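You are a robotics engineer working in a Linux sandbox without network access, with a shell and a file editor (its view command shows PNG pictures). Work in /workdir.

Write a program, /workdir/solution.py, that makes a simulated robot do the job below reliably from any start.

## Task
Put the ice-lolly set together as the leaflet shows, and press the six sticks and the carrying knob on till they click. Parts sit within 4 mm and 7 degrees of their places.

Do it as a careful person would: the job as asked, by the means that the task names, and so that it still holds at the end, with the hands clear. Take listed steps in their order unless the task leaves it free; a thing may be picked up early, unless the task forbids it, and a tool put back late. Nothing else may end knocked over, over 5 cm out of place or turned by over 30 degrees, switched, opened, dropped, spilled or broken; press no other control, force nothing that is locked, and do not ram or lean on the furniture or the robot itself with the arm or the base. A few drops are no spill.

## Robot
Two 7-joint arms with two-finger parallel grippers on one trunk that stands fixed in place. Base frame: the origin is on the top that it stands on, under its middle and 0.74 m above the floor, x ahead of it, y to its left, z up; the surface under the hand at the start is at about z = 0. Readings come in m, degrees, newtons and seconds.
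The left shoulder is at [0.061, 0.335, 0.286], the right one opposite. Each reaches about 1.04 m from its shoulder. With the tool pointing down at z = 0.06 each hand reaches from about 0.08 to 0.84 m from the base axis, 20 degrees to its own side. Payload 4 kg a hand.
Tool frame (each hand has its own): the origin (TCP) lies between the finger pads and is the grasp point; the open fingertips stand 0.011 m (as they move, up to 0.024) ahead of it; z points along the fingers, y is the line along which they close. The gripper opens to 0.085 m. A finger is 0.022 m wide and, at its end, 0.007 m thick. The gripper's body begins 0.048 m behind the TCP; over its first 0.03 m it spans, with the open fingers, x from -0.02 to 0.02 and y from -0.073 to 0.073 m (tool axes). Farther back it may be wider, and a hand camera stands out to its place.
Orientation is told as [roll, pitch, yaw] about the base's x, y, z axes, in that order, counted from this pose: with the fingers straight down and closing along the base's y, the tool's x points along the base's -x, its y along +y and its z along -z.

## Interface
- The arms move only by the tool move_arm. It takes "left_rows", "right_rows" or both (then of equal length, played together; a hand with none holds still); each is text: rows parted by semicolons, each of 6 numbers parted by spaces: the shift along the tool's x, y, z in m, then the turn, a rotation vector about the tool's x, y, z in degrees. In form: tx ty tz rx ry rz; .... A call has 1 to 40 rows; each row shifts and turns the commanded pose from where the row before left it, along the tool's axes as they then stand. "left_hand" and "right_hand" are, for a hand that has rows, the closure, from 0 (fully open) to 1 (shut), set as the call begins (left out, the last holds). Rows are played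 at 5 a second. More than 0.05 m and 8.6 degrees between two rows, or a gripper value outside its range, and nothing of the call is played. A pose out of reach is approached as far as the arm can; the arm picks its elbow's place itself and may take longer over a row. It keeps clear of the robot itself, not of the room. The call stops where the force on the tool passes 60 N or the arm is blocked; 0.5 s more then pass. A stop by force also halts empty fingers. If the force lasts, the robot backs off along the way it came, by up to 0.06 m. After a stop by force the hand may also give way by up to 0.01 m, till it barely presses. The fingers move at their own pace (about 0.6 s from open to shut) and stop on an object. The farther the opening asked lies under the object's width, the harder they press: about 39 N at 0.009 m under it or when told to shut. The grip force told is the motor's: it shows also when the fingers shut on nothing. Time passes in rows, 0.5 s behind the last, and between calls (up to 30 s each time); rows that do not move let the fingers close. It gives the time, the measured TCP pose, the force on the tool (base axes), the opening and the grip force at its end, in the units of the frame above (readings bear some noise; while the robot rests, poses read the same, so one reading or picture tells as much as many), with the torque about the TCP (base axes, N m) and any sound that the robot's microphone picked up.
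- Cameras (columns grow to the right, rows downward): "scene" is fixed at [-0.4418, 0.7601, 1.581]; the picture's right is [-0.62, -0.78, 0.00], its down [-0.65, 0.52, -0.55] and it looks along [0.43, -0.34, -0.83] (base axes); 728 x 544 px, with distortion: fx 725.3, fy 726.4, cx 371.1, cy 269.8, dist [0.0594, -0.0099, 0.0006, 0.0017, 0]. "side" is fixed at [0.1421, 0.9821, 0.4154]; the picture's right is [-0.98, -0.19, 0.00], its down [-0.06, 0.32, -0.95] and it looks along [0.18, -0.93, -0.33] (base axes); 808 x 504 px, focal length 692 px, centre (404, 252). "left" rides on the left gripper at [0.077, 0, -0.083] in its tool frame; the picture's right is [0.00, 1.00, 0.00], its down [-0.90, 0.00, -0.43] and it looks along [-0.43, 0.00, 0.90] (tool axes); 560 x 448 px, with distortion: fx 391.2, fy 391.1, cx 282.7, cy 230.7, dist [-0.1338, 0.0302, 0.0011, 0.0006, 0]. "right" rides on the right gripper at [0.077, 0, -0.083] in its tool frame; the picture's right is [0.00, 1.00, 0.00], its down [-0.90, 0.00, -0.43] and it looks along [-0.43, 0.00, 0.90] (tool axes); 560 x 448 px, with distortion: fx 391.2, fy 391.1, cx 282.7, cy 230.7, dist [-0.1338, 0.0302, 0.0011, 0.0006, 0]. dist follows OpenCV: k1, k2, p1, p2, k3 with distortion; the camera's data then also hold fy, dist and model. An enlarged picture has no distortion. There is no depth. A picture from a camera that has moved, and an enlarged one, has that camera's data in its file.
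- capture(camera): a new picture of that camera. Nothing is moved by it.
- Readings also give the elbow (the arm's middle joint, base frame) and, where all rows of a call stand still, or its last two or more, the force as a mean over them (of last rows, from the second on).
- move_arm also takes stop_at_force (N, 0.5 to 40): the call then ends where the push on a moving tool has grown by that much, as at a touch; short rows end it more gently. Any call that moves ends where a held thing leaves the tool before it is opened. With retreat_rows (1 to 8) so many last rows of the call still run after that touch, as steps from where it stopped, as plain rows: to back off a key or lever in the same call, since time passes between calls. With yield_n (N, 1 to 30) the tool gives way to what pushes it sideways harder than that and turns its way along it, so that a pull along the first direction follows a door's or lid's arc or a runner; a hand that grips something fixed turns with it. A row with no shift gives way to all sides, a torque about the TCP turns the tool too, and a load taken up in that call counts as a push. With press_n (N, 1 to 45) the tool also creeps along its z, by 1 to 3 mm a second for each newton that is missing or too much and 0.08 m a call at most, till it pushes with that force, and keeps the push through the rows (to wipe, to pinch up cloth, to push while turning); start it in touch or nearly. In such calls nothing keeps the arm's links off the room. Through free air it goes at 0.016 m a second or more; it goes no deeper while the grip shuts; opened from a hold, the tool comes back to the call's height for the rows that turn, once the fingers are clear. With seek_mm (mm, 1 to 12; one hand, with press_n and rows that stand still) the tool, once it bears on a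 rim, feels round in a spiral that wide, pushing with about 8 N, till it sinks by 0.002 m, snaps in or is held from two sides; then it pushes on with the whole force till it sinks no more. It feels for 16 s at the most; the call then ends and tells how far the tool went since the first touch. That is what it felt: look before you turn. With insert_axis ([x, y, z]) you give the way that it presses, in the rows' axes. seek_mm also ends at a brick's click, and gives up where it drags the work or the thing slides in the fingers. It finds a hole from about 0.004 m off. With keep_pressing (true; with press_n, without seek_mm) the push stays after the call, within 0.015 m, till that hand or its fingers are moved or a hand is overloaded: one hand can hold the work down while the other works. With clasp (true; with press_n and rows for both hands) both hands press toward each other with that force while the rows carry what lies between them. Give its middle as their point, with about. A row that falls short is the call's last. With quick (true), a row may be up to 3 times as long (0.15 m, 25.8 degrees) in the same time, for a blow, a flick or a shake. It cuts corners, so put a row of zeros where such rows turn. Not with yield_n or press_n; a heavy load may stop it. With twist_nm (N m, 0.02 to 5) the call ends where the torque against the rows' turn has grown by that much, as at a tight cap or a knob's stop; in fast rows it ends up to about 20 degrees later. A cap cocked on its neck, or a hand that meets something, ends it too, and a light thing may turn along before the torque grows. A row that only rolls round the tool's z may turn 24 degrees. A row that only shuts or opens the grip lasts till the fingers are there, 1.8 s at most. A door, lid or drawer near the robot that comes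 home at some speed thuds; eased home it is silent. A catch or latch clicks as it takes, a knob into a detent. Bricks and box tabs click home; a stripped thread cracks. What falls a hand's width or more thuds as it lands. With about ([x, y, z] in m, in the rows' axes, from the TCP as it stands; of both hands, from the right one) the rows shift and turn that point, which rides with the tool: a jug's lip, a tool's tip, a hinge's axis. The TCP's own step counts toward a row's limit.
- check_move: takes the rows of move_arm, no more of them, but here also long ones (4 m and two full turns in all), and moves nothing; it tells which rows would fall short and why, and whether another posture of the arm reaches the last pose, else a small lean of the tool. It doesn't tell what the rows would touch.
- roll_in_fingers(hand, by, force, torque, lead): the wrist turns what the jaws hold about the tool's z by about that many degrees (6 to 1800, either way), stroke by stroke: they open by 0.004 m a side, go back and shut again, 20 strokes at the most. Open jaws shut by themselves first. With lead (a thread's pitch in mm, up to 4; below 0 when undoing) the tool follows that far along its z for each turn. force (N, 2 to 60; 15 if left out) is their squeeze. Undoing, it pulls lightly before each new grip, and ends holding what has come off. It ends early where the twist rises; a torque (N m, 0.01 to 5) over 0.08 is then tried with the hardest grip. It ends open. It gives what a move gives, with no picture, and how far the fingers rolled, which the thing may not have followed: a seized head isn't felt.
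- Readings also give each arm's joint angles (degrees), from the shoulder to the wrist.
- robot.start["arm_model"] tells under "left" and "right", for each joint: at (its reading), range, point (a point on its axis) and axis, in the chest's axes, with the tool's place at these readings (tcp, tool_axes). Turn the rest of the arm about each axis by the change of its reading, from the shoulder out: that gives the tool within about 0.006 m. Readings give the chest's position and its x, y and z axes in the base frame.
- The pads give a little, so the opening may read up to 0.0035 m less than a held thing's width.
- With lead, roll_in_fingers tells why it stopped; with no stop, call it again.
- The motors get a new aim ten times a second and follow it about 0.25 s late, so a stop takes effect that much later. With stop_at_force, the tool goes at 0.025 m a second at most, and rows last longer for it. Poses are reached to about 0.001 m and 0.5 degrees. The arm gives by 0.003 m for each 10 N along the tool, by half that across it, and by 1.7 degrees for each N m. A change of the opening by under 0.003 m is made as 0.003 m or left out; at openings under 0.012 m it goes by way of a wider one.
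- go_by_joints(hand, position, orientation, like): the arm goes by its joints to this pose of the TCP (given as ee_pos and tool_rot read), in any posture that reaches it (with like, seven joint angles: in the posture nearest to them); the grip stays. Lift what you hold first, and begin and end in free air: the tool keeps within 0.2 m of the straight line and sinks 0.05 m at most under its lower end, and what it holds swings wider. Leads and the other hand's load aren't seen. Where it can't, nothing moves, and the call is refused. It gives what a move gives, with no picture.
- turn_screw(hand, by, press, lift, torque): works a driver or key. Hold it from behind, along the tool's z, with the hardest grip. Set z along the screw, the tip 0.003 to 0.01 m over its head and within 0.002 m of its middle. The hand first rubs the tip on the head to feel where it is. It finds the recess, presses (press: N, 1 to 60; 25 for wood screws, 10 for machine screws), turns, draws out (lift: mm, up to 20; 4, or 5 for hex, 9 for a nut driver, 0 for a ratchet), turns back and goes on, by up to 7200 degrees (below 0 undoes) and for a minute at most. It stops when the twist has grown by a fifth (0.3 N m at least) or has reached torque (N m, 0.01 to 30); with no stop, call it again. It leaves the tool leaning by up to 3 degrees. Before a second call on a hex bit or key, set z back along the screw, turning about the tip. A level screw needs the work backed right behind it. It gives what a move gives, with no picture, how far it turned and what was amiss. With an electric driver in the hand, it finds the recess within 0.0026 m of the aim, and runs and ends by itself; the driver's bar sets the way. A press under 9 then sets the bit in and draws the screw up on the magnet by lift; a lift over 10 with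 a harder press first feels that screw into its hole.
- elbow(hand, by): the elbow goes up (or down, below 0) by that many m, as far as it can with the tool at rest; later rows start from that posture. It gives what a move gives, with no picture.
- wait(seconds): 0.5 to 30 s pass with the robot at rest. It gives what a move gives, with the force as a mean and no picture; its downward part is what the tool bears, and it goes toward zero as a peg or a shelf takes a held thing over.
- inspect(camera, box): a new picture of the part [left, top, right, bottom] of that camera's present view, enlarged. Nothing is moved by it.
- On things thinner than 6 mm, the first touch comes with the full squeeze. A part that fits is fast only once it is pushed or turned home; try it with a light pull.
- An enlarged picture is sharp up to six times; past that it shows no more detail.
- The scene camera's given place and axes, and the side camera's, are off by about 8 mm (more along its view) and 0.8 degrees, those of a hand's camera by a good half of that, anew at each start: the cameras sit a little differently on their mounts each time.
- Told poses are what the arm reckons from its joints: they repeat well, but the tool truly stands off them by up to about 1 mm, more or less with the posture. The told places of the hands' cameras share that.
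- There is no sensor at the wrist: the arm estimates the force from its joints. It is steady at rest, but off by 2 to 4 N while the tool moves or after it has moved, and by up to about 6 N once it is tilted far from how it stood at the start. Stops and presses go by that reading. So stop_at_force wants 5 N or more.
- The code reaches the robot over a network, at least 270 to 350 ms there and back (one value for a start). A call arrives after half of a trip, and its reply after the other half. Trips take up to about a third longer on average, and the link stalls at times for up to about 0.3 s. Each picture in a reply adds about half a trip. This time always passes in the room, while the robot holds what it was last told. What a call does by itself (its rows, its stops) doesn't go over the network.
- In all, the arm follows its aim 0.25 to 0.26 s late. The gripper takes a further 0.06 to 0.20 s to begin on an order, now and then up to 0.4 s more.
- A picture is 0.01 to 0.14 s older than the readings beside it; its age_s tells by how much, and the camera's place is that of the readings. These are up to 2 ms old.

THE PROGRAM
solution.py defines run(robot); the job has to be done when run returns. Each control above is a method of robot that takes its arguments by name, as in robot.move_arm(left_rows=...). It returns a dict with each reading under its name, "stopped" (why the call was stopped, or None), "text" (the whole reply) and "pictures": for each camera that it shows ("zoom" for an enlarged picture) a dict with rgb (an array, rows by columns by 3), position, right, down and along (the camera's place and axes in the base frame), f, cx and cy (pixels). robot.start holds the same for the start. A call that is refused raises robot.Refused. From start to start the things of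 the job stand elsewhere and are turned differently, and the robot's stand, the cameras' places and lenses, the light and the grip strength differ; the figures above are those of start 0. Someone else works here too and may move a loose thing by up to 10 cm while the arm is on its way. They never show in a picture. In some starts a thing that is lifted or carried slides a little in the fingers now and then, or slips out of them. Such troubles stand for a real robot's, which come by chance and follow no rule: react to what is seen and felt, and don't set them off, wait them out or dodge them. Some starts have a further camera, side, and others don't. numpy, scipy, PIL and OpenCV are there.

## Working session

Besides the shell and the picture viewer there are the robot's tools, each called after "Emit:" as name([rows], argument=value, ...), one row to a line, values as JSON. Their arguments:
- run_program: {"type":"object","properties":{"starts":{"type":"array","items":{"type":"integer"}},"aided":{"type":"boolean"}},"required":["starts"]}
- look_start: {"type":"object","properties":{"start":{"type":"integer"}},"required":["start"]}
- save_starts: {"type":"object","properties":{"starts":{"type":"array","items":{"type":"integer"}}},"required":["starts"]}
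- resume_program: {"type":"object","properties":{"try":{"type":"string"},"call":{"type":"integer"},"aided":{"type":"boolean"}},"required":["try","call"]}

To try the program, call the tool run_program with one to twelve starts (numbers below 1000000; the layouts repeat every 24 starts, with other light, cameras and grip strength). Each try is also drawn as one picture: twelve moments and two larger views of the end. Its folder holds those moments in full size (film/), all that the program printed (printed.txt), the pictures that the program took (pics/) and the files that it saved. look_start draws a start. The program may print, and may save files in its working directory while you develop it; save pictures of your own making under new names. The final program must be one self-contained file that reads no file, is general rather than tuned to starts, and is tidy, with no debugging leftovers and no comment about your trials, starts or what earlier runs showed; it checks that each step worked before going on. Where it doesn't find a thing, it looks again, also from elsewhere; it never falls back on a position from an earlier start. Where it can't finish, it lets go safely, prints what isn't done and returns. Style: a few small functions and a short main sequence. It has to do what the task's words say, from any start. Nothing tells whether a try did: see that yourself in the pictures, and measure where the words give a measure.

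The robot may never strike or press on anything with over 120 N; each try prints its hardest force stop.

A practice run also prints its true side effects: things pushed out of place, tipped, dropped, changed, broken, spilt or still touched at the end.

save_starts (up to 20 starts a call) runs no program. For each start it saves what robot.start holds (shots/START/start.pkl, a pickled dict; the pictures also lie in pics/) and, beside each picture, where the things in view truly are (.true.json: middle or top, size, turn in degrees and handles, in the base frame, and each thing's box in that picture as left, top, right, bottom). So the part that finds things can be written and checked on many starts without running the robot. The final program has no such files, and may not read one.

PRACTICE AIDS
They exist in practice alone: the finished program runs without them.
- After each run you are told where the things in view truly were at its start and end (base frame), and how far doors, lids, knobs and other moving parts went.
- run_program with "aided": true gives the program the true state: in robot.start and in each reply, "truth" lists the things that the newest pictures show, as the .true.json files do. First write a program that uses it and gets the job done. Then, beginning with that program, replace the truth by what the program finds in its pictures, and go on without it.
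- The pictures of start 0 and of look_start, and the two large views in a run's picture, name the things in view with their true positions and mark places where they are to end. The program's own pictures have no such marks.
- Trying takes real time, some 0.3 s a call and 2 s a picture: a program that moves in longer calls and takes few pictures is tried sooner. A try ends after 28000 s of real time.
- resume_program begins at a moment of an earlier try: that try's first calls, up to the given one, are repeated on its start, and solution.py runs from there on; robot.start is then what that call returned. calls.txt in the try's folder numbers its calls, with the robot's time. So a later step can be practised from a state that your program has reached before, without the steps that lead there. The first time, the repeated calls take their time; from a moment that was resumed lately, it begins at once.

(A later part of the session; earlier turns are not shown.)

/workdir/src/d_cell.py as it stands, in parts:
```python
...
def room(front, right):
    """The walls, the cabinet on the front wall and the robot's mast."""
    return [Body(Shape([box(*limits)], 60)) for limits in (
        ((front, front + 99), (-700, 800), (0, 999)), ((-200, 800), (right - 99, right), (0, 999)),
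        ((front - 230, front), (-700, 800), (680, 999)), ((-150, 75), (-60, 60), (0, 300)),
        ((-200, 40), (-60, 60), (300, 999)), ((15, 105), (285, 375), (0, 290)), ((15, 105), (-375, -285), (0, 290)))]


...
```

```bash
cd /workdir; cat src/e_job.py; cat dev/debug.py dev/build.py dev/p1.py dev/off.py dev/v5.py
```

```text
# ---------------------------------------------------------------- choosing how to hold a part

# Height on the part's axis, how far the fingertips pass it, width, yaws of the closing line, pitches from the axis.
END_ON, SIDE_ON = (0, 10, -10, 20, -20, 30, -30), [s * p for p in (76, 89, 102, 115, 128) for s in (1, -1)]
ALL_ROUND = range(0, 360, 30)
MOULD_GRIPS = [(81, 5, 26.9, (0, 180), END_ON), (81, 5, 49, (90, 270), END_ON),
               (36, 9, 38.5, (90, 270), SIDE_ON), (36, 9, 21.3, (0, 180), SIDE_ON)]
STICK_GRIPS = [(20, 12, 9.4, (0, 180), END_ON), (2, 9, 48.5, (90, 270), SIDE_ON), (-32, 7, 9, (90, 270), SIDE_ON)]
GRIPS = {RACK: [(16, 7.5, 20, [s + t for s in (90, 270) for t in (0, 15, -15, 30, -30)], END_ON)],
         YELLOW_MOULD: MOULD_GRIPS, PINK_MOULD: MOULD_GRIPS, GREEN_STICK: STICK_GRIPS, WHITE_STICK: STICK_GRIPS,
         KNOB: [(52, 8, 28, ALL_ROUND, END_ON), (8, 7, 17.8, ALL_ROUND, SIDE_ON)]}
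STANDOFF = 85


class Grasp:
    """A pose of the tool in a part's frame."""

    def __init__(self, pose, width, cost):
        self.pose, self.width, self.cost = pose, width, cost
        self.opening = width + 14


def grasps(kind, end_on):
    for rank, (height, depth, width, yaws, pitches) in enumerate(GRIPS[kind]):
        for yaw, pitch in product(yaws, pitches) if (pitches is END_ON) == end_on else ():
            reach = depth - (11 * abs(np.sin(np.radians(pitch))) if end_on else 0) - fingertip(width)
            pose = frame(z=height, yaw=yaw) @ TOOL_DOWN @ frame(pitch=pitch) @ frame(z=reach)
            yield Grasp(pose, width, 4 * rank + (30 if height < 0 else 0))


def backed(pose, distance):
    return pose @ frame(z=-distance)


def strain(arm, *poses):
    """How awkward the poses are for the arm; infinite if it cannot take them."""
    if not arm.reaches(*poses):
        return np.inf
    joints = np.array([arm.joints_for(pose) for pose in poses])
    near_limit = np.clip(15 - np.minimum(joints - JOINT_LOW, JOINT_HIGH - joints)[:, 3:], 0, None)
    return near_limit.max() / 3 + (abs(joints[:, [0, 1, 4, 6]]).max(0) / [40, 35, 45, 60]) ** 2 @ np.ones(4)


def crowding(arm, poses, opening, obstacles, least):
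    """How tight it is for the arm at those poses; infinite if it has less than the least room."""
    space = min(clearance(arm.bodies(pose, opening), obstacles, 14) for pose in poses)
    return np.inf if space < least else (14 - space) ** 2 / 5


def cheapest(options, extra):
    """The option of least cost, where each comes with a cost so far and the rest is dear to work out."""
    best = np.inf, None
    for cost, *option in sorted(options, key=lambda each: each[0]):
        if cost >= best[0]:
            break
        best = min(best, (cost + extra(*option), option), key=lambda each: each[0])
    return best


def surroundings(cell, arm, without=None):
    """What the arm has to keep clear of while the other one is at home."""
    other = cell.partner(arm)
    return cell.room + cell.things(without) + other.bodies(other.home)


def plan_setting(cell, arm, seat, tool, width):
    """The cost and the pose for setting a part in its seat, given the tool's pose in the part's frame."""
    goals = [cell.stand.pose @ seat.pose @ frame(yaw=yaw) for yaw in (ALL_ROUND if seat.kind is KNOB else (0, 180))]
    options = [(strain(arm, goal @ tool, goal @ frame(z=SETTINGS[seat.kind][0]) @ tool), goal) for goal in goals]
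    obstacles = surroundings(cell, arm)
    cost, goal = cheapest(options, lambda goal: crowding(arm, [goal @ tool], width + 4, obstacles, 0) / 2)
    return cost, goal and goal[0]


def clear_of_table(pose, grasp, part):
    """The pose, drawn back so that the open fingers stay off whatever the part lies on."""
    short = lowest([part]).clip(0) + 3 - lowest([Body(finger_shape(round(grasp.width)), pose)])
    return backed(pose, max(0, short) / max(0.1, -pose[2, 2]))


def plan_picking(cell, parts, seat):
    """The part, the arm and the grasp with which to go on."""
    options = []
    for part, arm in product(parts, cell.arms):
        upright = part.pose[2, 2] > 0.75
        for grasp in grasps(part.kind, upright):
            pose = part.pose @ grasp.pose
            if pose[2, 2] < -0.7:
                raised = clear_of_table(pose, grasp, part)
                drawn = norm(raised[:3, 3] - pose[:3, 3])
                cost = grasp.cost + 120 * (1 + pose[2, 2]) + 20 * (not upright) + (np.inf if drawn > 6 else drawn)
                options.append((cost + strain(arm, raised, backed(raised, STANDOFF)), part, arm, grasp, raised))

    def extra(part, arm, grasp, pose):
        cost = crowding(arm, [backed(pose, d) for d in (0, 30, STANDOFF)], grasp.opening, surroundings(cell, arm, part), 1.5)
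        if cost < np.inf and grasp.pose[2, 2] < -0.8:
            cost += plan_setting(cell, arm, seat, grasp.pose, grasp.width)[0]
        return cost

    cost, choice = cheapest(options, extra)
    if cost == np.inf:
        raise Setback(f'no {seat.kind.name} can be taken hold of')
    return choice


def plan_handover(cell, giver, seat):
    """The giver's pose and the taker's grasp for passing a part from hand to hand."""
    taker, options = cell.partner(giver), []
    takes = [grasp for grasp in grasps(seat.kind, True) if grasp.pose[2, 2] < -0.99]
    takes = [(grasp, plan_setting(cell, taker, seat, grasp.pose, grasp.width)[0]) for grasp in takes]
    for x, inward, lean, yaw in product((250, 320), (0, 20), (40, 55), ALL_ROUND):
        part = frame(x, -10, 225) @ frame(pitch=inward) @ frame(roll=lean * giver.outward) @ frame(yaw=yaw)
        offer = part @ inv(giver.held.pose)
        cost = (x - 250) / 20 + strain(giver, offer, backed(offer, 60))
        options += [(cost + later + grasp.cost + strain(taker, part @ grasp.pose, backed(part @ grasp.pose, STANDOFF)),
                     offer, part @ grasp.pose, grasp) for grasp, later in takes if cost < np.inf]

    def extra(offer, take, grasp):
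        around = cell.room + cell.things()
        return (crowding(giver, [offer], giver.opening + 14, around, 10)
                + crowding(taker, [take, backed(take, STANDOFF)], grasp.opening, around + giver.bodies(offer), 3))

    cost, choice = cheapest(options, extra)
    if cost == np.inf:
        raise Setback(f'the {seat.kind.name} cannot be passed to the other hand')
    return choice[0], choice[2]


# ---------------------------------------------------------------- the steps of the job

# For each kind: how high over its seat it is lined up, and how hard it is pressed home.
SETTINGS = {RACK: (30, 0), YELLOW_MOULD: (85, 0), PINK_MOULD: (85, 0),
            GREEN_STICK: (66, 32), WHITE_STICK: (66, 32), KNOB: (28, 32)}


def seats():
    """The parts in the leaflet's order, with their poses on the stand, whose y points away from the robot."""
    rows = (YELLOW_MOULD, 40, 20), (PINK_MOULD, -40, 20), (GREEN_STICK, 40, 106), (WHITE_STICK, -40, 106)
    places = [(kind, frame(x, y, z)) for kind, y, z in rows for x in (0, -66, 66)]
    return [Body(kind.shape, pose, kind) for kind, pose in [(RACK, frame(z=84))] + places + [(KNOB, frame(z=110))]]


def pick_up(cell, seat):
    """Take a part for the seat off the table; gives the arm that holds it."""
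    for _ in range(3):
        if not any(part.kind is seat.kind for part in cell.loose):
            cell.survey()
    parts = [part for part in cell.loose if part.kind is seat.kind]
    if not parts:
        raise Setback(f'no {seat.kind.name} was found')
    part, arm, grasp, pose = plan_picking(cell, parts, seat)
    cell.partner(arm).go_home()
    arm.travel(backed(pose, STANDOFF), min(FULL_OPENING, grasp.opening + 25))
    seen = refit(part, [arm.capture()], cell.things(part), CLOSE_UP)
    cell.loose.remove(part)
    if not seen:
        cell.survey()
        raise Setback(f'the {part.kind.name} was not where it had been')
    if seat.kind is KNOB:
        seen = seen.at(seen.pose @ frame(yaw=-step_between(part.pose, seen.pose)[5]))
    cell.loose.append(seen)
    pose = clear_of_table(seen.pose @ grasp.pose, grasp, seen)
    arm.slide(backed(pose, 35), grasp.opening)
    if arm.play(straight(arm.pose, pose), stop_at_force=10)['stopped']:
        raise Setback(f'the fingers met something on their way to the {part.kind.name}')
    cell.loose.remove(seen)
    arm.grip(seen, grasp.width)
    arm.slide(frame(z=70) @ arm.pose, stride=20)
    return arm


def check_hold(cell, arm, view):
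    """Measure how the part sits in the fingers."""
    seen = refit(arm.load()[0], [view], cell.things(), IN_HAND, arm.pose @ frame(z=12))
    if not seen:
        raise Setback(f'the {arm.held.kind.name} cannot be made out in the {arm.side} hand')
    arm.held = seen.at(inv(arm.pose) @ seen.pose)


def hand_over(cell, giver, seat):
    """Pass a part that is held from the side to the other hand, which takes it by its top; gives that arm."""
    taker = cell.partner(giver)
    offer, grasp = plan_handover(cell, giver, seat)
    giver.travel(offer)
    check_hold(cell, giver, giver.capture())
    taker.travel(backed(giver.load()[0].pose @ grasp.pose, STANDOFF), grasp.opening + 25)
    part = refit(giver.load()[0], [taker.capture()], [], OFFERED)
    if not part:
        raise Setback(f'the {taker.side} camera does not see the {seat.kind.name}')
    taker.slide(backed(part.pose @ grasp.pose, 35), grasp.opening)
    if taker.play(straight(taker.pose, part.pose @ grasp.pose), stop_at_force=10)['stopped']:
        raise Setback(f'the fingers met something on their way to the {seat.kind.name}')
    taker.grip(part, grasp.width)
    giver.open_to(giver.opening + 18)
    giver.held = None
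    giver.slide(backed(giver.pose, 70))
    giver.go_home()
    return taker


def target(cell, seat, view):
    """Where the part has to go; a stick goes by its own mould, which has some play in the rack."""
    cell.locate_assembly([view])
    goal = cell.stand.pose @ seat.pose
    for mould in cell.assembly() if seat.kind in (GREEN_STICK, WHITE_STICK) else ():
        if norm(apply(mould.pose, (0, 0, 86)) - goal[:3, 3]) < 5:
            others = [body for body in cell.things() if not np.allclose(body.pose, mould.pose)] + view.arm.load()
            goal = fit(mould, [view], others, IN_SLOT, (2, 1.5, 1, 0.8)).pose @ frame(z=86)
    return goal


def set_in(cell, arm, seat):
    """Line the held part up over its seat, lower it in, press it home if it has to click, and let go."""
    hover, force = SETTINGS[seat.kind]
    cost, goal = plan_setting(cell, arm, seat, inv(arm.held.pose), arm.opening)
    if cost == np.inf:
        raise Setback(f'the {seat.kind.name} cannot be set in as it is held')
    turn = inv(cell.stand.pose @ seat.pose) @ goal
    cell.partner(arm).go_home()
    arm.travel(goal @ frame(z=hover) @ inv(arm.held.pose))
    for _ in range(3):
        view = arm.capture()
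        check_hold(cell, arm, view)
        goal = target(cell, seat, view) @ turn
        above = goal @ frame(z=hover) @ inv(arm.held.pose)
        settled = alike(above, arm.pose, 2.5, 2.5)
        arm.slide(above, stride=10)
        if settled:
            break
    arm.play(straight(arm.pose, goal @ frame(z=0.5) @ inv(arm.held.pose)), stop_at_force=9)
    height = step_between(goal, arm.load()[0].pose)[2]
    if height > (7 if force else 3):
        arm.slide(above)
        raise Setback(f'the {seat.kind.name} caught {height:.0f} mm over its seat')
    if force:
        down = arm.pose[:3, :3].T @ [0, 0, -1]
        arm.play([arm.pose] * 12, press_n=force, insert_axis=down.tolist())
    arm.open_to(arm.opening + 7)
    arm.held = None
    arm.slide(frame(z=30) @ arm.pose)
    arm.slide(backed(frame(z=20) @ arm.pose, 30), min(FULL_OPENING, arm.opening + 35))


def confirm(cell, arm, seat):
    """Count the part as built if it is seen in its seat, and as loose if it is seen near it."""
    view, expected = arm.capture(), seat.at(cell.stand.pose @ seat.pose)
    seen = refit(expected, [view], cell.things(), CLOSE_UP)
    if not seen or not alike(seen.pose, expected.pose, 3, 5):
        cell.loose += [seen] if seen else []
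        raise Setback(f'the {seat.kind.name} does not sit in its place')
    cell.built.append(seat)


def recover(cell):
    """After a setback: note what the hands still hold, and draw them back."""
    cell.call('wait', seconds=0.5)
    for arm in cell.arms:
        if arm.held and arm.opening < 3:
            arm.held = None
    for arm in sorted(cell.arms, key=lambda arm: arm.held is not None):
        arm.play(straight(arm.pose, backed(arm.pose, 40)) if norm(step_between(arm.pose, arm.home)) > 5 else [])
        if not arm.held:
            arm.go_home()


def fill(cell, seat):
    """Bring one part into its seat."""
    arm = next((arm for arm in cell.arms if arm.held), None) or pick_up(cell, seat)
    if arm.held.pose[2, 2] > -0.7:
        arm = hand_over(cell, arm, seat)
    set_in(cell, arm, seat)
    confirm(cell, arm, seat)


def persist(cell, step, *arguments, tries=6):
    """Do a step, trying again after setbacks; tells whether it was done."""
    for attempt in range(tries):
        try:
            if attempt:
                recover(cell)
            step(cell, *arguments)
            return True
        except Setback as setback:
            print(setback)
    return False


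def run(robot):
    cell, todo = Cell(robot), seats()
    for arm in cell.arms[::-1]:
        arm.reset_posture()
    if persist(cell, Cell.explore, tries=3):
        while todo and persist(cell, fill, todo[0]):
            todo.pop(0)
    for arm in cell.arms:
        arm.go_home()
    print('Not done: ' + ', '.join(seat.kind.name for seat in todo) if todo else 'The set is put together.')
# ---- development only
import pickle as _pk, time as _tm, traceback as _tb, re as _re
_log = open('log.txt', 'w'); _n = [0]; _t0 = _tm.time(); _cell = []; _print = print
def _show(p): return ' '.join('%.1f' % v for v in np.r_[p[:3, 3], Rotation.from_matrix(p[:3, :3]).as_euler('xyz', degrees=True)])
def _v(a): return ' '.join('%.1f' % v for v in a)
def dbg(*a): _print('%3d %5.0f' % (_n[0], _cell[0].reply['time'] if _cell else 0), *a, file=_log, flush=True)
def print(*a): dbg('PRINT', *a); _print('%.0f' % _cell[0].reply['time'], *a)
_init = Cell.__init__
def _i(s, r): _init(s, r); _cell.append(s)
Cell.__init__ = _i
_call = Cell.call
def _c(s, name, **k):
    _n[0] += 1; r = _call(s, name, **k)
    side = k.get('hand') or ('left' if 'left_rows' in k else 'right'); a = s.arms[side == 'left']
    extra = {x: y for x, y in k.items() if 'rows' not in x and x not in ('like', 'position', 'orientation', 'hand')}
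    txt = [l for l in r['text'].splitlines() if not _re.match(r'(left|right|time|chest)', l)]
    dbg(' .', name, side, k.get(side + '_rows', '').count(';') + 1, extra, _v(a.pose[:3, 3]), 'w%.1f' % a.opening, 'F', _v(a.read('ft_force')), 'q', a.read('joint angles').round().astype(int).tolist(), 'ey%.0f' % (a.read('elbow')[1] * 1000), ' | '.join(txt))
    return r
Cell.call = _c
_cap = Arm.capture
def _cp(s):
    _n[0] += 1; v = _cap(s); v.n = _n[0]; c = s.cell
    pack = lambda bs: [(b.kind.name, b.pose) for b in bs if b and b.kind]
    _pk.dump(dict(side=s.side, pic=v.picture, reply={k: x for k, x in c.reply.items() if k != 'pictures'}, cam=[a.camera_error for a in c.arms], things=pack(c.things()), held=pack(s.load()), other=pack(c.partner(s).load())), open('v%03d.pkl' % v.n, 'wb'))
    return v
Arm.capture = _cp
def _draw(v, b, others, name):
    im = v.picture['rgb'].copy(); p, _ = v.outline(b, 2000); p = p[v.shows(p, others)]
    for u in v.project(p): cv2.circle(im, (int(u[0] * 16), int(u[1] * 16)), 8, (255, 0, 0), -1, cv2.LINE_AA, 4)
    cv2.imwrite('o%03d_%s.jpg' % (v.n, name.replace(' ', '_')), im[..., ::-1])
_refit = refit
def refit(body, views, others, slack, pivot=None):
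    r = _refit(body, views, others, slack, pivot); b = r or body
    dbg('refit', body.kind.name, 'v%d' % views[0].n, 'sup %.2f' % support(b, views, others), 'NONE' if r is None else 'd ' + _v(step_between(body.pose, r.pose)), 'at', _show(b.pose))
    if len(views) == 1: _draw(views[0], b, others, body.kind.name)
    return r
_find = find
def find(kind, views, others, *a):
    t = _tm.time(); r = _find(kind, views, others, *a)
    dbg('find', kind.name, '%.0fs' % (_tm.time() - t), ['%.2f %s' % (support(b, views, others), _show(b.pose)) for b in r]); return r
def _wrap(name, fmt):
    f = globals()[name]
    def g(*a, **k):
        t = _tm.time(); r = f(*a, **k); dbg(name, '%.1fs' % (_tm.time() - t), fmt(r, *a)); return r
    globals()[name] = g
_wrap('plan_picking', lambda r, *a: (r[0].kind.name, _show(r[0].pose), r[1].side, r[2].width, _show(r[3] @ TOOL_DOWN)))
_wrap('plan_handover', lambda r, *a: (_show(r[0] @ TOOL_DOWN), r[1].width))
_wrap('check_hold', lambda r, c, arm, v: _show(arm.held.pose @ TOOL_DOWN))
_wrap('target', lambda r, c, seat, v: _v(step_between(c.stand.pose @ seat.pose, r)))
_wrap('room', lambda r, *a: a)
_run = run
def run(robot):
    try: _run(robot)
    except Exception: dbg(_tb.format_exc()); raise
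    finally: _print('real %.0f' % (_tm.time() - _t0))
import sys,glob,os
os.chdir('/workdir')
parts=[open(f).read() for f in sorted(glob.glob('src/[a-e]_*.py'))]
src=''.join(parts).rstrip()+'\n'
for extra in sys.argv[1:]: src+='\n\n'+open(extra).read()
open('solution.py','w').write(src); print(len(src.splitlines()),'lines')
from v5 import *
class R_: pass
for s in range(12):
    c0,vs,good,bad=cached(s); R_.start=c0.reply; c=Cell(R_); c.stand=good[0]
    if c.stand.pose[0,1]<0: c.stand=c.stand.at(c.stand.pose@frame(yaw=180))
    c.fixtures=[b for b in good if b.kind in(LEAFLET,MOULD_BLOCK,STICK_BLOCK)]; c.loose=[b for b in good if b.kind in PART_COUNTS]
    c.room=room(652 if s in(1,11) else 702,-580 if s in(4,9,10) else -530); out=[]; t=time.time()
    for seat in seats():
        try:
            part,arm,g,pose=plan_picking(c,[p for p in c.loose if p.kind is seat.kind],seat); c.loose.remove(part)
            o='%s%s w%.0f t%.0f c%.0f'%(seat.kind.name[0]+seat.kind.name.split()[-1][0],arm.side[0].upper(),g.width,np.degrees(np.arccos(-pose[2,2].clip(-1,1))),clearance(arm.bodies(pose,g.opening),surroundings(c,arm),30))
            arm.held=part.at(inv(pose)@part.pose)
            if arm.held.pose[2,2]>-.7:
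                c.reply=dict(c.reply); c.reply[arm.side+'_width']=g.width/1000
                off,g2=plan_handover(c,arm,seat); o+=' H%.0f'%(off@arm.held.pose)[0,3]
            arm.held=None; out.append(o)
        except Setback as e: out.append('**'+str(e))
        c.built.append(seat)
    print(s,'%.0fs'%(time.time()-t),'; '.join(out))
"""offline harness"""
import sys,glob,pickle,json,time,os
sys.path.insert(0,'/workdir/dev'); os.chdir('/workdir')
from mont import mont
exec(compile(''.join(open(f).read() for f in sorted(glob.glob('src/[a-e]_*.py'))),'ALL','exec'))
np.set_printoptions(suppress=True,linewidth=200,precision=2)
class FakeCell:
    def __init__(s): s.arms=[Arm(s,'left'),Arm(s,'right')]
    def partner(s,a): return s.arms[a is s.arms[0]]
def load(folder):
    c=FakeCell(); vs=[]
    for e in pickle.load(open(folder+'/log.pkl','rb')):
        c.reply=e['reply']; v=View(e['pic'],c.arms[e['side']=='right']); v.tag=e['tag']; vs.append(v)
    return c,vs
NAMES={'lolly stand':STAND,'lolly rack':RACK,'yellow lolly mould':YELLOW_MOULD,'pink lolly mould':PINK_MOULD,'green lolly stick':GREEN_STICK,'white lolly stick':WHITE_STICK,'carrying knob':KNOB,'leaflet':LEAFLET,'mould block':MOULD_BLOCK,'stick block':STICK_BLOCK}
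def truebody(t):
    k=NAMES[t['name']]; p=frame(*np.array(t['centre'])*1000,roll=t['tilt'],yaw=t['yaw']+(90 if k is LEAFLET else 0))@frame(*-k.shape.centre)
    return Body(k.shape,p,k)
def truth(s):
    things={}
    for f in glob.glob(f'shots/{s%24}/pics/*.true.json'):
        for t in json.load(open(f))['things']: things[(t['name'],tuple(t['centre']))]=t
    return [truebody(t) for t in things.values() if t['name'] in NAMES]
def draw(v,bodies,others=None,scale=1):
    im=cv2.resize(v.picture['rgb'],None,fx=scale,fy=scale,interpolation=cv2.INTER_CUBIC)
    for b in bodies:
        p,_=v.outline(b,2000); p=p[v.shows(p,[o for o in (bodies if others is None else others) if o is not b])]
        for u in (v.project(p)+.5)*scale-.5: cv2.circle(im,(int(u[0]*16),int(u[1]*16)),8,(255,0,0),-1,cv2.LINE_AA,4)
    return im
def show(p): return np.r_[p[:3,3],Rotation.from_matrix(p[:3,:3]).as_euler('xyz',degrees=True)].round(1)

from off import *
K={k.name:k for k in NAMES.values()}
def cached(s):
    c,vs=load(sorted(glob.glob(f'runs/00[89]_start{s}'))[-1]); ce,out=pickle.load(open(f'v/c{s}.pkl','rb'))
    for a,e in zip(c.arms,ce): a.camera_error=e
    return c,vs,[Body(K[n].shape,p,K[n]) for n,p,t in out if t],[Body(K[n].shape,p,K[n]) for n,p,t in out if not t]
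def crop(v,b,others,half=55):
    im=draw(v,[b],others,2); u=(v.project(b.centre[None])[0]*2).astype(int); im=np.pad(im,((300,300),(300,300),(0,0)))
    u=u.clip(0,[1120,896]); return cv2.resize(im[u[1]+300-2*half:u[1]+300+2*half,u[0]+300-2*half:u[0]+300+2*half],(200,200))
if __name__=='__main__':
    ims=[];lab=[]
    for s in range(12):
        c,vs,good,bad=cached(s); sv=[v for v in vs if v.tag=='survey']
        for b in bad:
            sc=support(b,sv,good)
            if sc>.36:
                v=max(sv,key=lambda v:support(b,[v],good)); ims.append(crop(v,b,good)); lab.append('%d %s %.2f z%d'%(s,b.kind.name,sc,b.pose[2,3]))
    mont(ims[:40],'v/a.png',8,labels=lab); print(len(ims))
```

```bash
cd /workdir; export OMP_NUM_THREADS=1 OPENBLAS_NUM_THREADS=1
sed -i 's/((15, 105), (285, 375), (0, 290)), ((15, 105), (-375, -285), (0, 290))/((15, 105), (285, 375), (0, 180)), ((15, 105), (-375, -285), (0, 180))/' src/d_cell.py
timeout 550 python3 dev/p1.py 2>&1 | cut -c1-420
```

```text
0 6s rrL w20 t20 c30; ymL w49 t1 c30; ymL w27 t1 c30; ymL w27 t0 c15; pmL w49 t1 c16; pmR w27 t1 c14; pmL w27 t10 c22; gsL w48 t1 c26 H250; gsR w48 t14 c5 H250; gsR w9 t13 c6 H250; wsR w9 t0 c7; wsL w48 t12 c24 H250; wsL w48 t11 c11 H250; kkR w28 t0 c13
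1 5s rrL w20 t30 c29; ymL w49 t1 c30; ymL w27 t0 c24; ymL w27 t10 c22; pmL w49 t10 c29; pmR w27 t0 c20; pmR w27 t10 c27; gsL w48 t1 c15 H250; gsL w48 t1 c7 H250; gsL w48 t1 c3 H250; wsL w9 t0 c8; wsR w48 t2 c21 H250; wsL w48 t1 c11 H250; kkL w28 t0 c13
2 5s rrL w20 t20 c30; ymL w49 t0 c24; ymL w27 t1 c30; ymR w27 t0 c20; pmL w49 t1 c29; pmL w27 t1 c15; pmL w27 t1 c30; gsR w48 t1 c18 H250; gsR w48 t13 c8 H250; gsL w9 t12 c12 H250; wsR w9 t0 c7; wsR w48 t1 c30 H250; wsL w48 t2 c12 H250; kkR w28 t0 c13
3 5s rrL w20 t20 c30; ymL w49 t1 c29; ymL w27 t1 c28; ymL w27 t1 c30; pmL w49 t0 c30; pmL w27 t0 c30; pmR w27 t0 c15; gsL w48 t1 c29 H250; gsR w48 t13 c16 H250; gsR w48 t13 c2 H250; wsR w9 t1 c7; wsL w48 t1 c27 H250; **no white stick can be taken hold of; kkR w28 t1 c13
4 5s rrR w20 t0 c21; ymL w49 t0 c30; ymL w27 t1 c12; ymL w27 t10 c10; pmL w49 t1 c30; pmL w27 t0 c30; pmL w27 t0 c23; gsR w48 t1 c11 H250; gsR w48 t13 c3 H250; **no green stick can be taken hold of; wsR w9 t0 c8; wsR w48 t11 c12 H250; wsL w48 t2 c10 H250; kkR w28 t1 c13
5 6s rrL w20 t20 c30; ymL w49 t0 c30; ymL w27 t1 c30; ymL w27 t1 c15; pmL w49 t1 c20; pmL w27 t1 c25; pmL w27 t1 c15; gsL w48 t0 c10 H250; gsL w48 t14 c20 H250; **no green stick can be taken hold of; wsR w9 t0 c7; wsR w48 t2 c12 H250; wsR w48 t12 c6 H250; kkR w28 t0 c24
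6 4s rrL w20 t20 c30; ymL w49 t1 c30; ymL w27 t4 c30; **no yellow mould can be taken hold of; pmL w49 t1 c17; pmL w27 t1 c30; pmL w27 t0 c12; gsR w48 t1 c20 H250; gsR w48 t0 c11 H250; gsR w9 t26 c15 H250; wsR w9 t0 c7; wsR w9 t12 c16 H250; **no white stick can be taken hold of; kkL w28 t1 c13
7 4s rrL w20 t20 c30; ymL w49 t1 c17; ymL w27 t1 c20; ymR w27 t1 c19; pmL w49 t0 c30; pmL w27 t0 c30; pmL w27 t1 c30; gsR w48 t1 c12 H250; gsR w48 t13 c30 H250; gsL w48 t25 c28 H250; wsR w9 t0 c8; wsL w48 t2 c13 H250; wsL w48 t25 c11 H320; kkR w28 t0 c13
8 4s rrL w20 t20 c30; ymL w49 t2 c30; ymL w27 t1 c18; ymL w27 t1 c30; pmL w49 t0 c30; pmL w27 t0 c30; pmR w27 t1 c30; gsR w48 t0 c15 H250; gsR w48 t0 c22 H250; gsL w48 t13 c30 H250; wsR w9 t0 c8; wsL w48 t2 c19 H250; wsL w48 t2 c16 H250; kkR w28 t1 c14
9 5s rrR w20 t10 c20; ymL w49 t1 c30; ymL w27 t1 c30; ymL w27 t0 c30; pmL w49 t1 c30; pmL w27 t1 c30; pmL w27 t1 c30; gsL w48 t1 c20 H250; gsL w48 t2 c4 H250; gsL w48 t14 c3 H250; wsR w9 t0 c8; wsR w9 t0 c7; wsR w48 t14 c10 H250; kkR w28 t1 c25
10 6s rrR w20 t0 c13; ymL w49 t0 c19; ymL w27 t1 c26; ymL w27 t0 c8; pmL w49 t1 c30; pmL w27 t0 c30; pmL w27 t0 c25; gsR w48 t1 c19 H250; gsR w48 t12 c12 H250; gsL w48 t0 c18 H250; wsR w9 t0 c7; wsL w48 t1 c18 H250; **no white stick can be taken hold of; kkR w28 t1 c13
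11 6s rrR w20 t0 c16; ymL w49 t1 c7; ymL w27 t1 c29; ymL w38 t9 c21 H250; pmL w49 t0 c16; pmL w27 t0 c19; pmR w27 t0 c10; gsR w9 t13 c8 H250; gsL w9 t14 c2 H250; **no green stick can be taken hold of; wsL w9 t0 c9; wsL w48 t13 c12 H320; wsR w9 t11 c22 H250; kkL w28 t1 c14
```

View /workdir/start0/pics/000_scene.png

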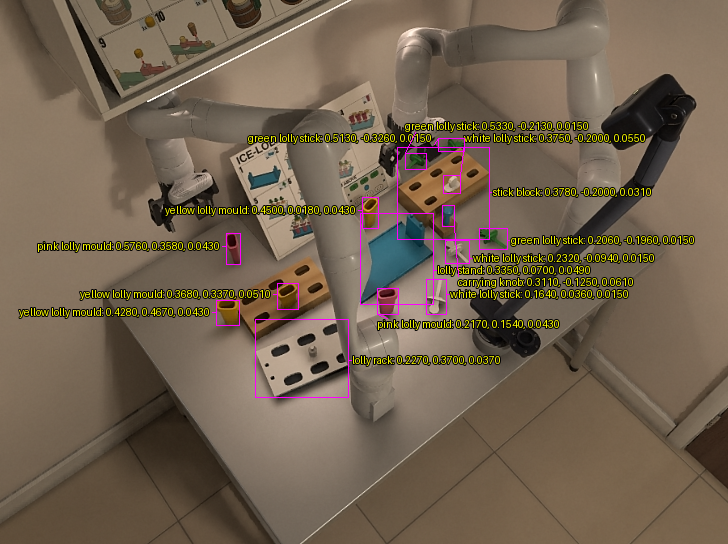

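```bash
cd /workdir; python3 dev/build.py dev/debug.py
```

```text
1191 lines
```

Emit:
run_program(starts=[0,2])

```text
start 0: the program ran to its end; ended at 144 s after 66 calls; force stops 0; side effects: lolly rack is still touched; picture: runs/009_start0/film.png
truly, at the start (base frame, m): lolly stand middle [0.335, 0.07, 0.049], turned -90.0 degrees; lolly rack middle [0.227, 0.37, 0.037], turned -104.0 degrees; pink lolly mould middle [0.446, 0.134, 0.043], turned 64.0 degrees; pink lolly mould middle [0.217, 0.154, 0.043], turned -117.0 degrees; pink lolly mould middle [0.576, 0.358, 0.043], turned 156.0 degrees; yellow lolly mould middle [0.368, 0.337, 0.051], turned -95.0 degrees; yellow lolly mould middle [0.428, 0.467, 0.043], turned -130.0 degrees; yellow lolly mould middle [0.45, 0.018, 0.043], turned 105.0 degrees; white lolly stick middle [0.375, -0.2, 0.055], turned -90.0 degrees; white lolly stick middle [0.164, 0.036, 0.015], turned -143.0 degrees; white lolly stick middle [0.232, -0.094, 0.015], turned 82.0 degrees; green lolly stick middle [0.513, -0.326, 0.015], turned -14.0 degrees; green lolly stick middle [0.533, -0.213, 0.015], turned 15.0 degrees; green lolly stick middle [0.206, -0.196, 0.015], turned 90.0 degrees; carrying knob middle [0.311, -0.125, 0.061], turned -90.0 degrees; stick block middle [0.378, -0.2, 0.031], turned -90.0 degrees
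truly, at the end (base frame, m): lolly stand middle [0.335, 0.07, 0.049], turned -90.0 degrees; lolly rack middle [0.326, 0.411, 0.252], turned -119.0 degrees; pink lolly mould middle [0.446, 0.134, 0.043], turned 64.0 degrees; pink lolly mould middle [0.217, 0.154, 0.043], turned -117.0 degrees; pink lolly mould middle [0.576, 0.358, 0.043], turned 156.0 degrees; yellow lolly mould middle [0.368, 0.337, 0.051], turned -95.0 degrees; yellow lolly mould middle [0.428, 0.467, 0.043], turned -130.0 degrees; yellow lolly mould middle [0.45, 0.018, 0.043], turned 105.0 degrees; white lolly stick middle [0.375, -0.2, 0.055], turned -90.0 degrees; white lolly stick middle [0.164, 0.036, 0.015], turned -143.0 degrees; white lolly stick middle [0.232, -0.094, 0.015], turned 82.0 degrees; green lolly stick middle [0.513, -0.326, 0.015], turned -14.0 degrees; green lolly stick middle [0.533, -0.213, 0.015], turned 15.0 degrees; green lolly stick middle [0.206, -0.196, 0.015], turned 90.0 degrees; carrying knob middle [0.311, -0.125, 0.061], turned -90.0 degrees; mould block middle [0.399, 0.335, 0.018], turned -95.0 degrees
118 the stand is not where it was
122 the stand is not where it was
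126 the stand is not where it was
131 the stand is not where it was
135 the stand is not where it was
140 the stand is not where it was
144 Not done: rack, yellow mould, yellow mould, yellow mould, pink mould, pink mould, pink mould, green stick, green stick, green stick, white stick, white stick, white stick, knob
real 308

start 2: the program ran to its end; ended at 470 s after 227 calls; force stops 0; side effects: lolly stick yellow1 is still touched; picture: runs/009_start2/film.png
truly, at the start (base frame, m): lolly stand middle [0.335, 0.07, 0.049], turned -90.0 degrees; lolly rack middle [0.226, 0.376, 0.037], turned -84.0 degrees; pink lolly mould middle [0.494, 0.357, 0.043], turned -31.0 degrees; pink lolly mould middle [0.374, 0.265, 0.051], turned -90.0 degrees; pink lolly mould middle [0.436, 0.34, 0.051], turned -90.0 degrees; yellow lolly mould middle [0.221, 0.148, 0.043], turned 148.0 degrees; yellow lolly mould middle [0.405, 0.523, 0.043], turned 5.0 degrees; yellow lolly mould middle [0.449, 0.169, 0.043], turned -102.0 degrees; white lolly stick middle [0.375, -0.2, 0.055], turned -90.0 degrees; white lolly stick middle [0.256, -0.223, 0.015], turned -106.0 degrees; white lolly stick middle [0.501, -0.356, 0.015], turned 30.0 degrees; green lolly stick middle [0.215, -0.045, 0.015], turned 179.0 degrees; green lolly stick middle [0.37, -0.392, 0.015], turned 94.0 degrees; green lolly stick middle [0.605, -0.243, 0.015], turned 56.0 degrees; carrying knob middle [0.311, -0.125, 0.061], turned -90.0 degrees; stick block middle [0.378, -0.2, 0.031], turned -90.0 degrees
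truly, at the end (base frame, m): lolly stand middle [0.335, 0.07, 0.049], turned -90.0 degrees; lolly rack middle [0.336, 0.069, 0.104], turned -90.0 degrees; pink lolly mould middle [0.295, 0.136, 0.064], turned -90.0 degrees; pink lolly mould middle [0.295, 0.07, 0.064], turned -90.0 degrees; pink lolly mould middle [0.296, 0.003, 0.064], turned 90.0 degrees; yellow lolly mould middle [0.376, 0.004, 0.064], turned 90.0 degrees; yellow lolly mould middle [0.376, 0.135, 0.064], turned -91.0 degrees; yellow lolly mould middle [0.377, 0.07, 0.064], turned -90.0 degrees; white lolly stick middle [0.375, -0.2, 0.055], turned -90.0 degrees; white lolly stick middle [0.256, -0.223, 0.015], turned -106.0 degrees; white lolly stick middle [0.501, -0.356, 0.015], turned 30.0 degrees; green lolly stick middle [0.31, 0.41, 0.244], turned -90.0 degrees; green lolly stick middle [0.376, 0.135, 0.101], turned 90.0 degrees; green lolly stick middle [0.377, 0.07, 0.101], turned 90.0 degrees; carrying knob middle [0.311, -0.125, 0.061], turned -90.0 degrees; mould block middle [0.405, 0.34, 0.018], turned -90.0 degrees
441 the green stick cannot be made out in the left hand
446 the green stick cannot be made out in the left hand
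451 the green stick cannot be made out in the left hand
455 the green stick cannot be made out in the left hand
460 the green stick cannot be made out in the left hand
464 the green stick cannot be made out in the left hand
469 Not done: green stick, white stick, white stick, white stick, knob
real 934
```

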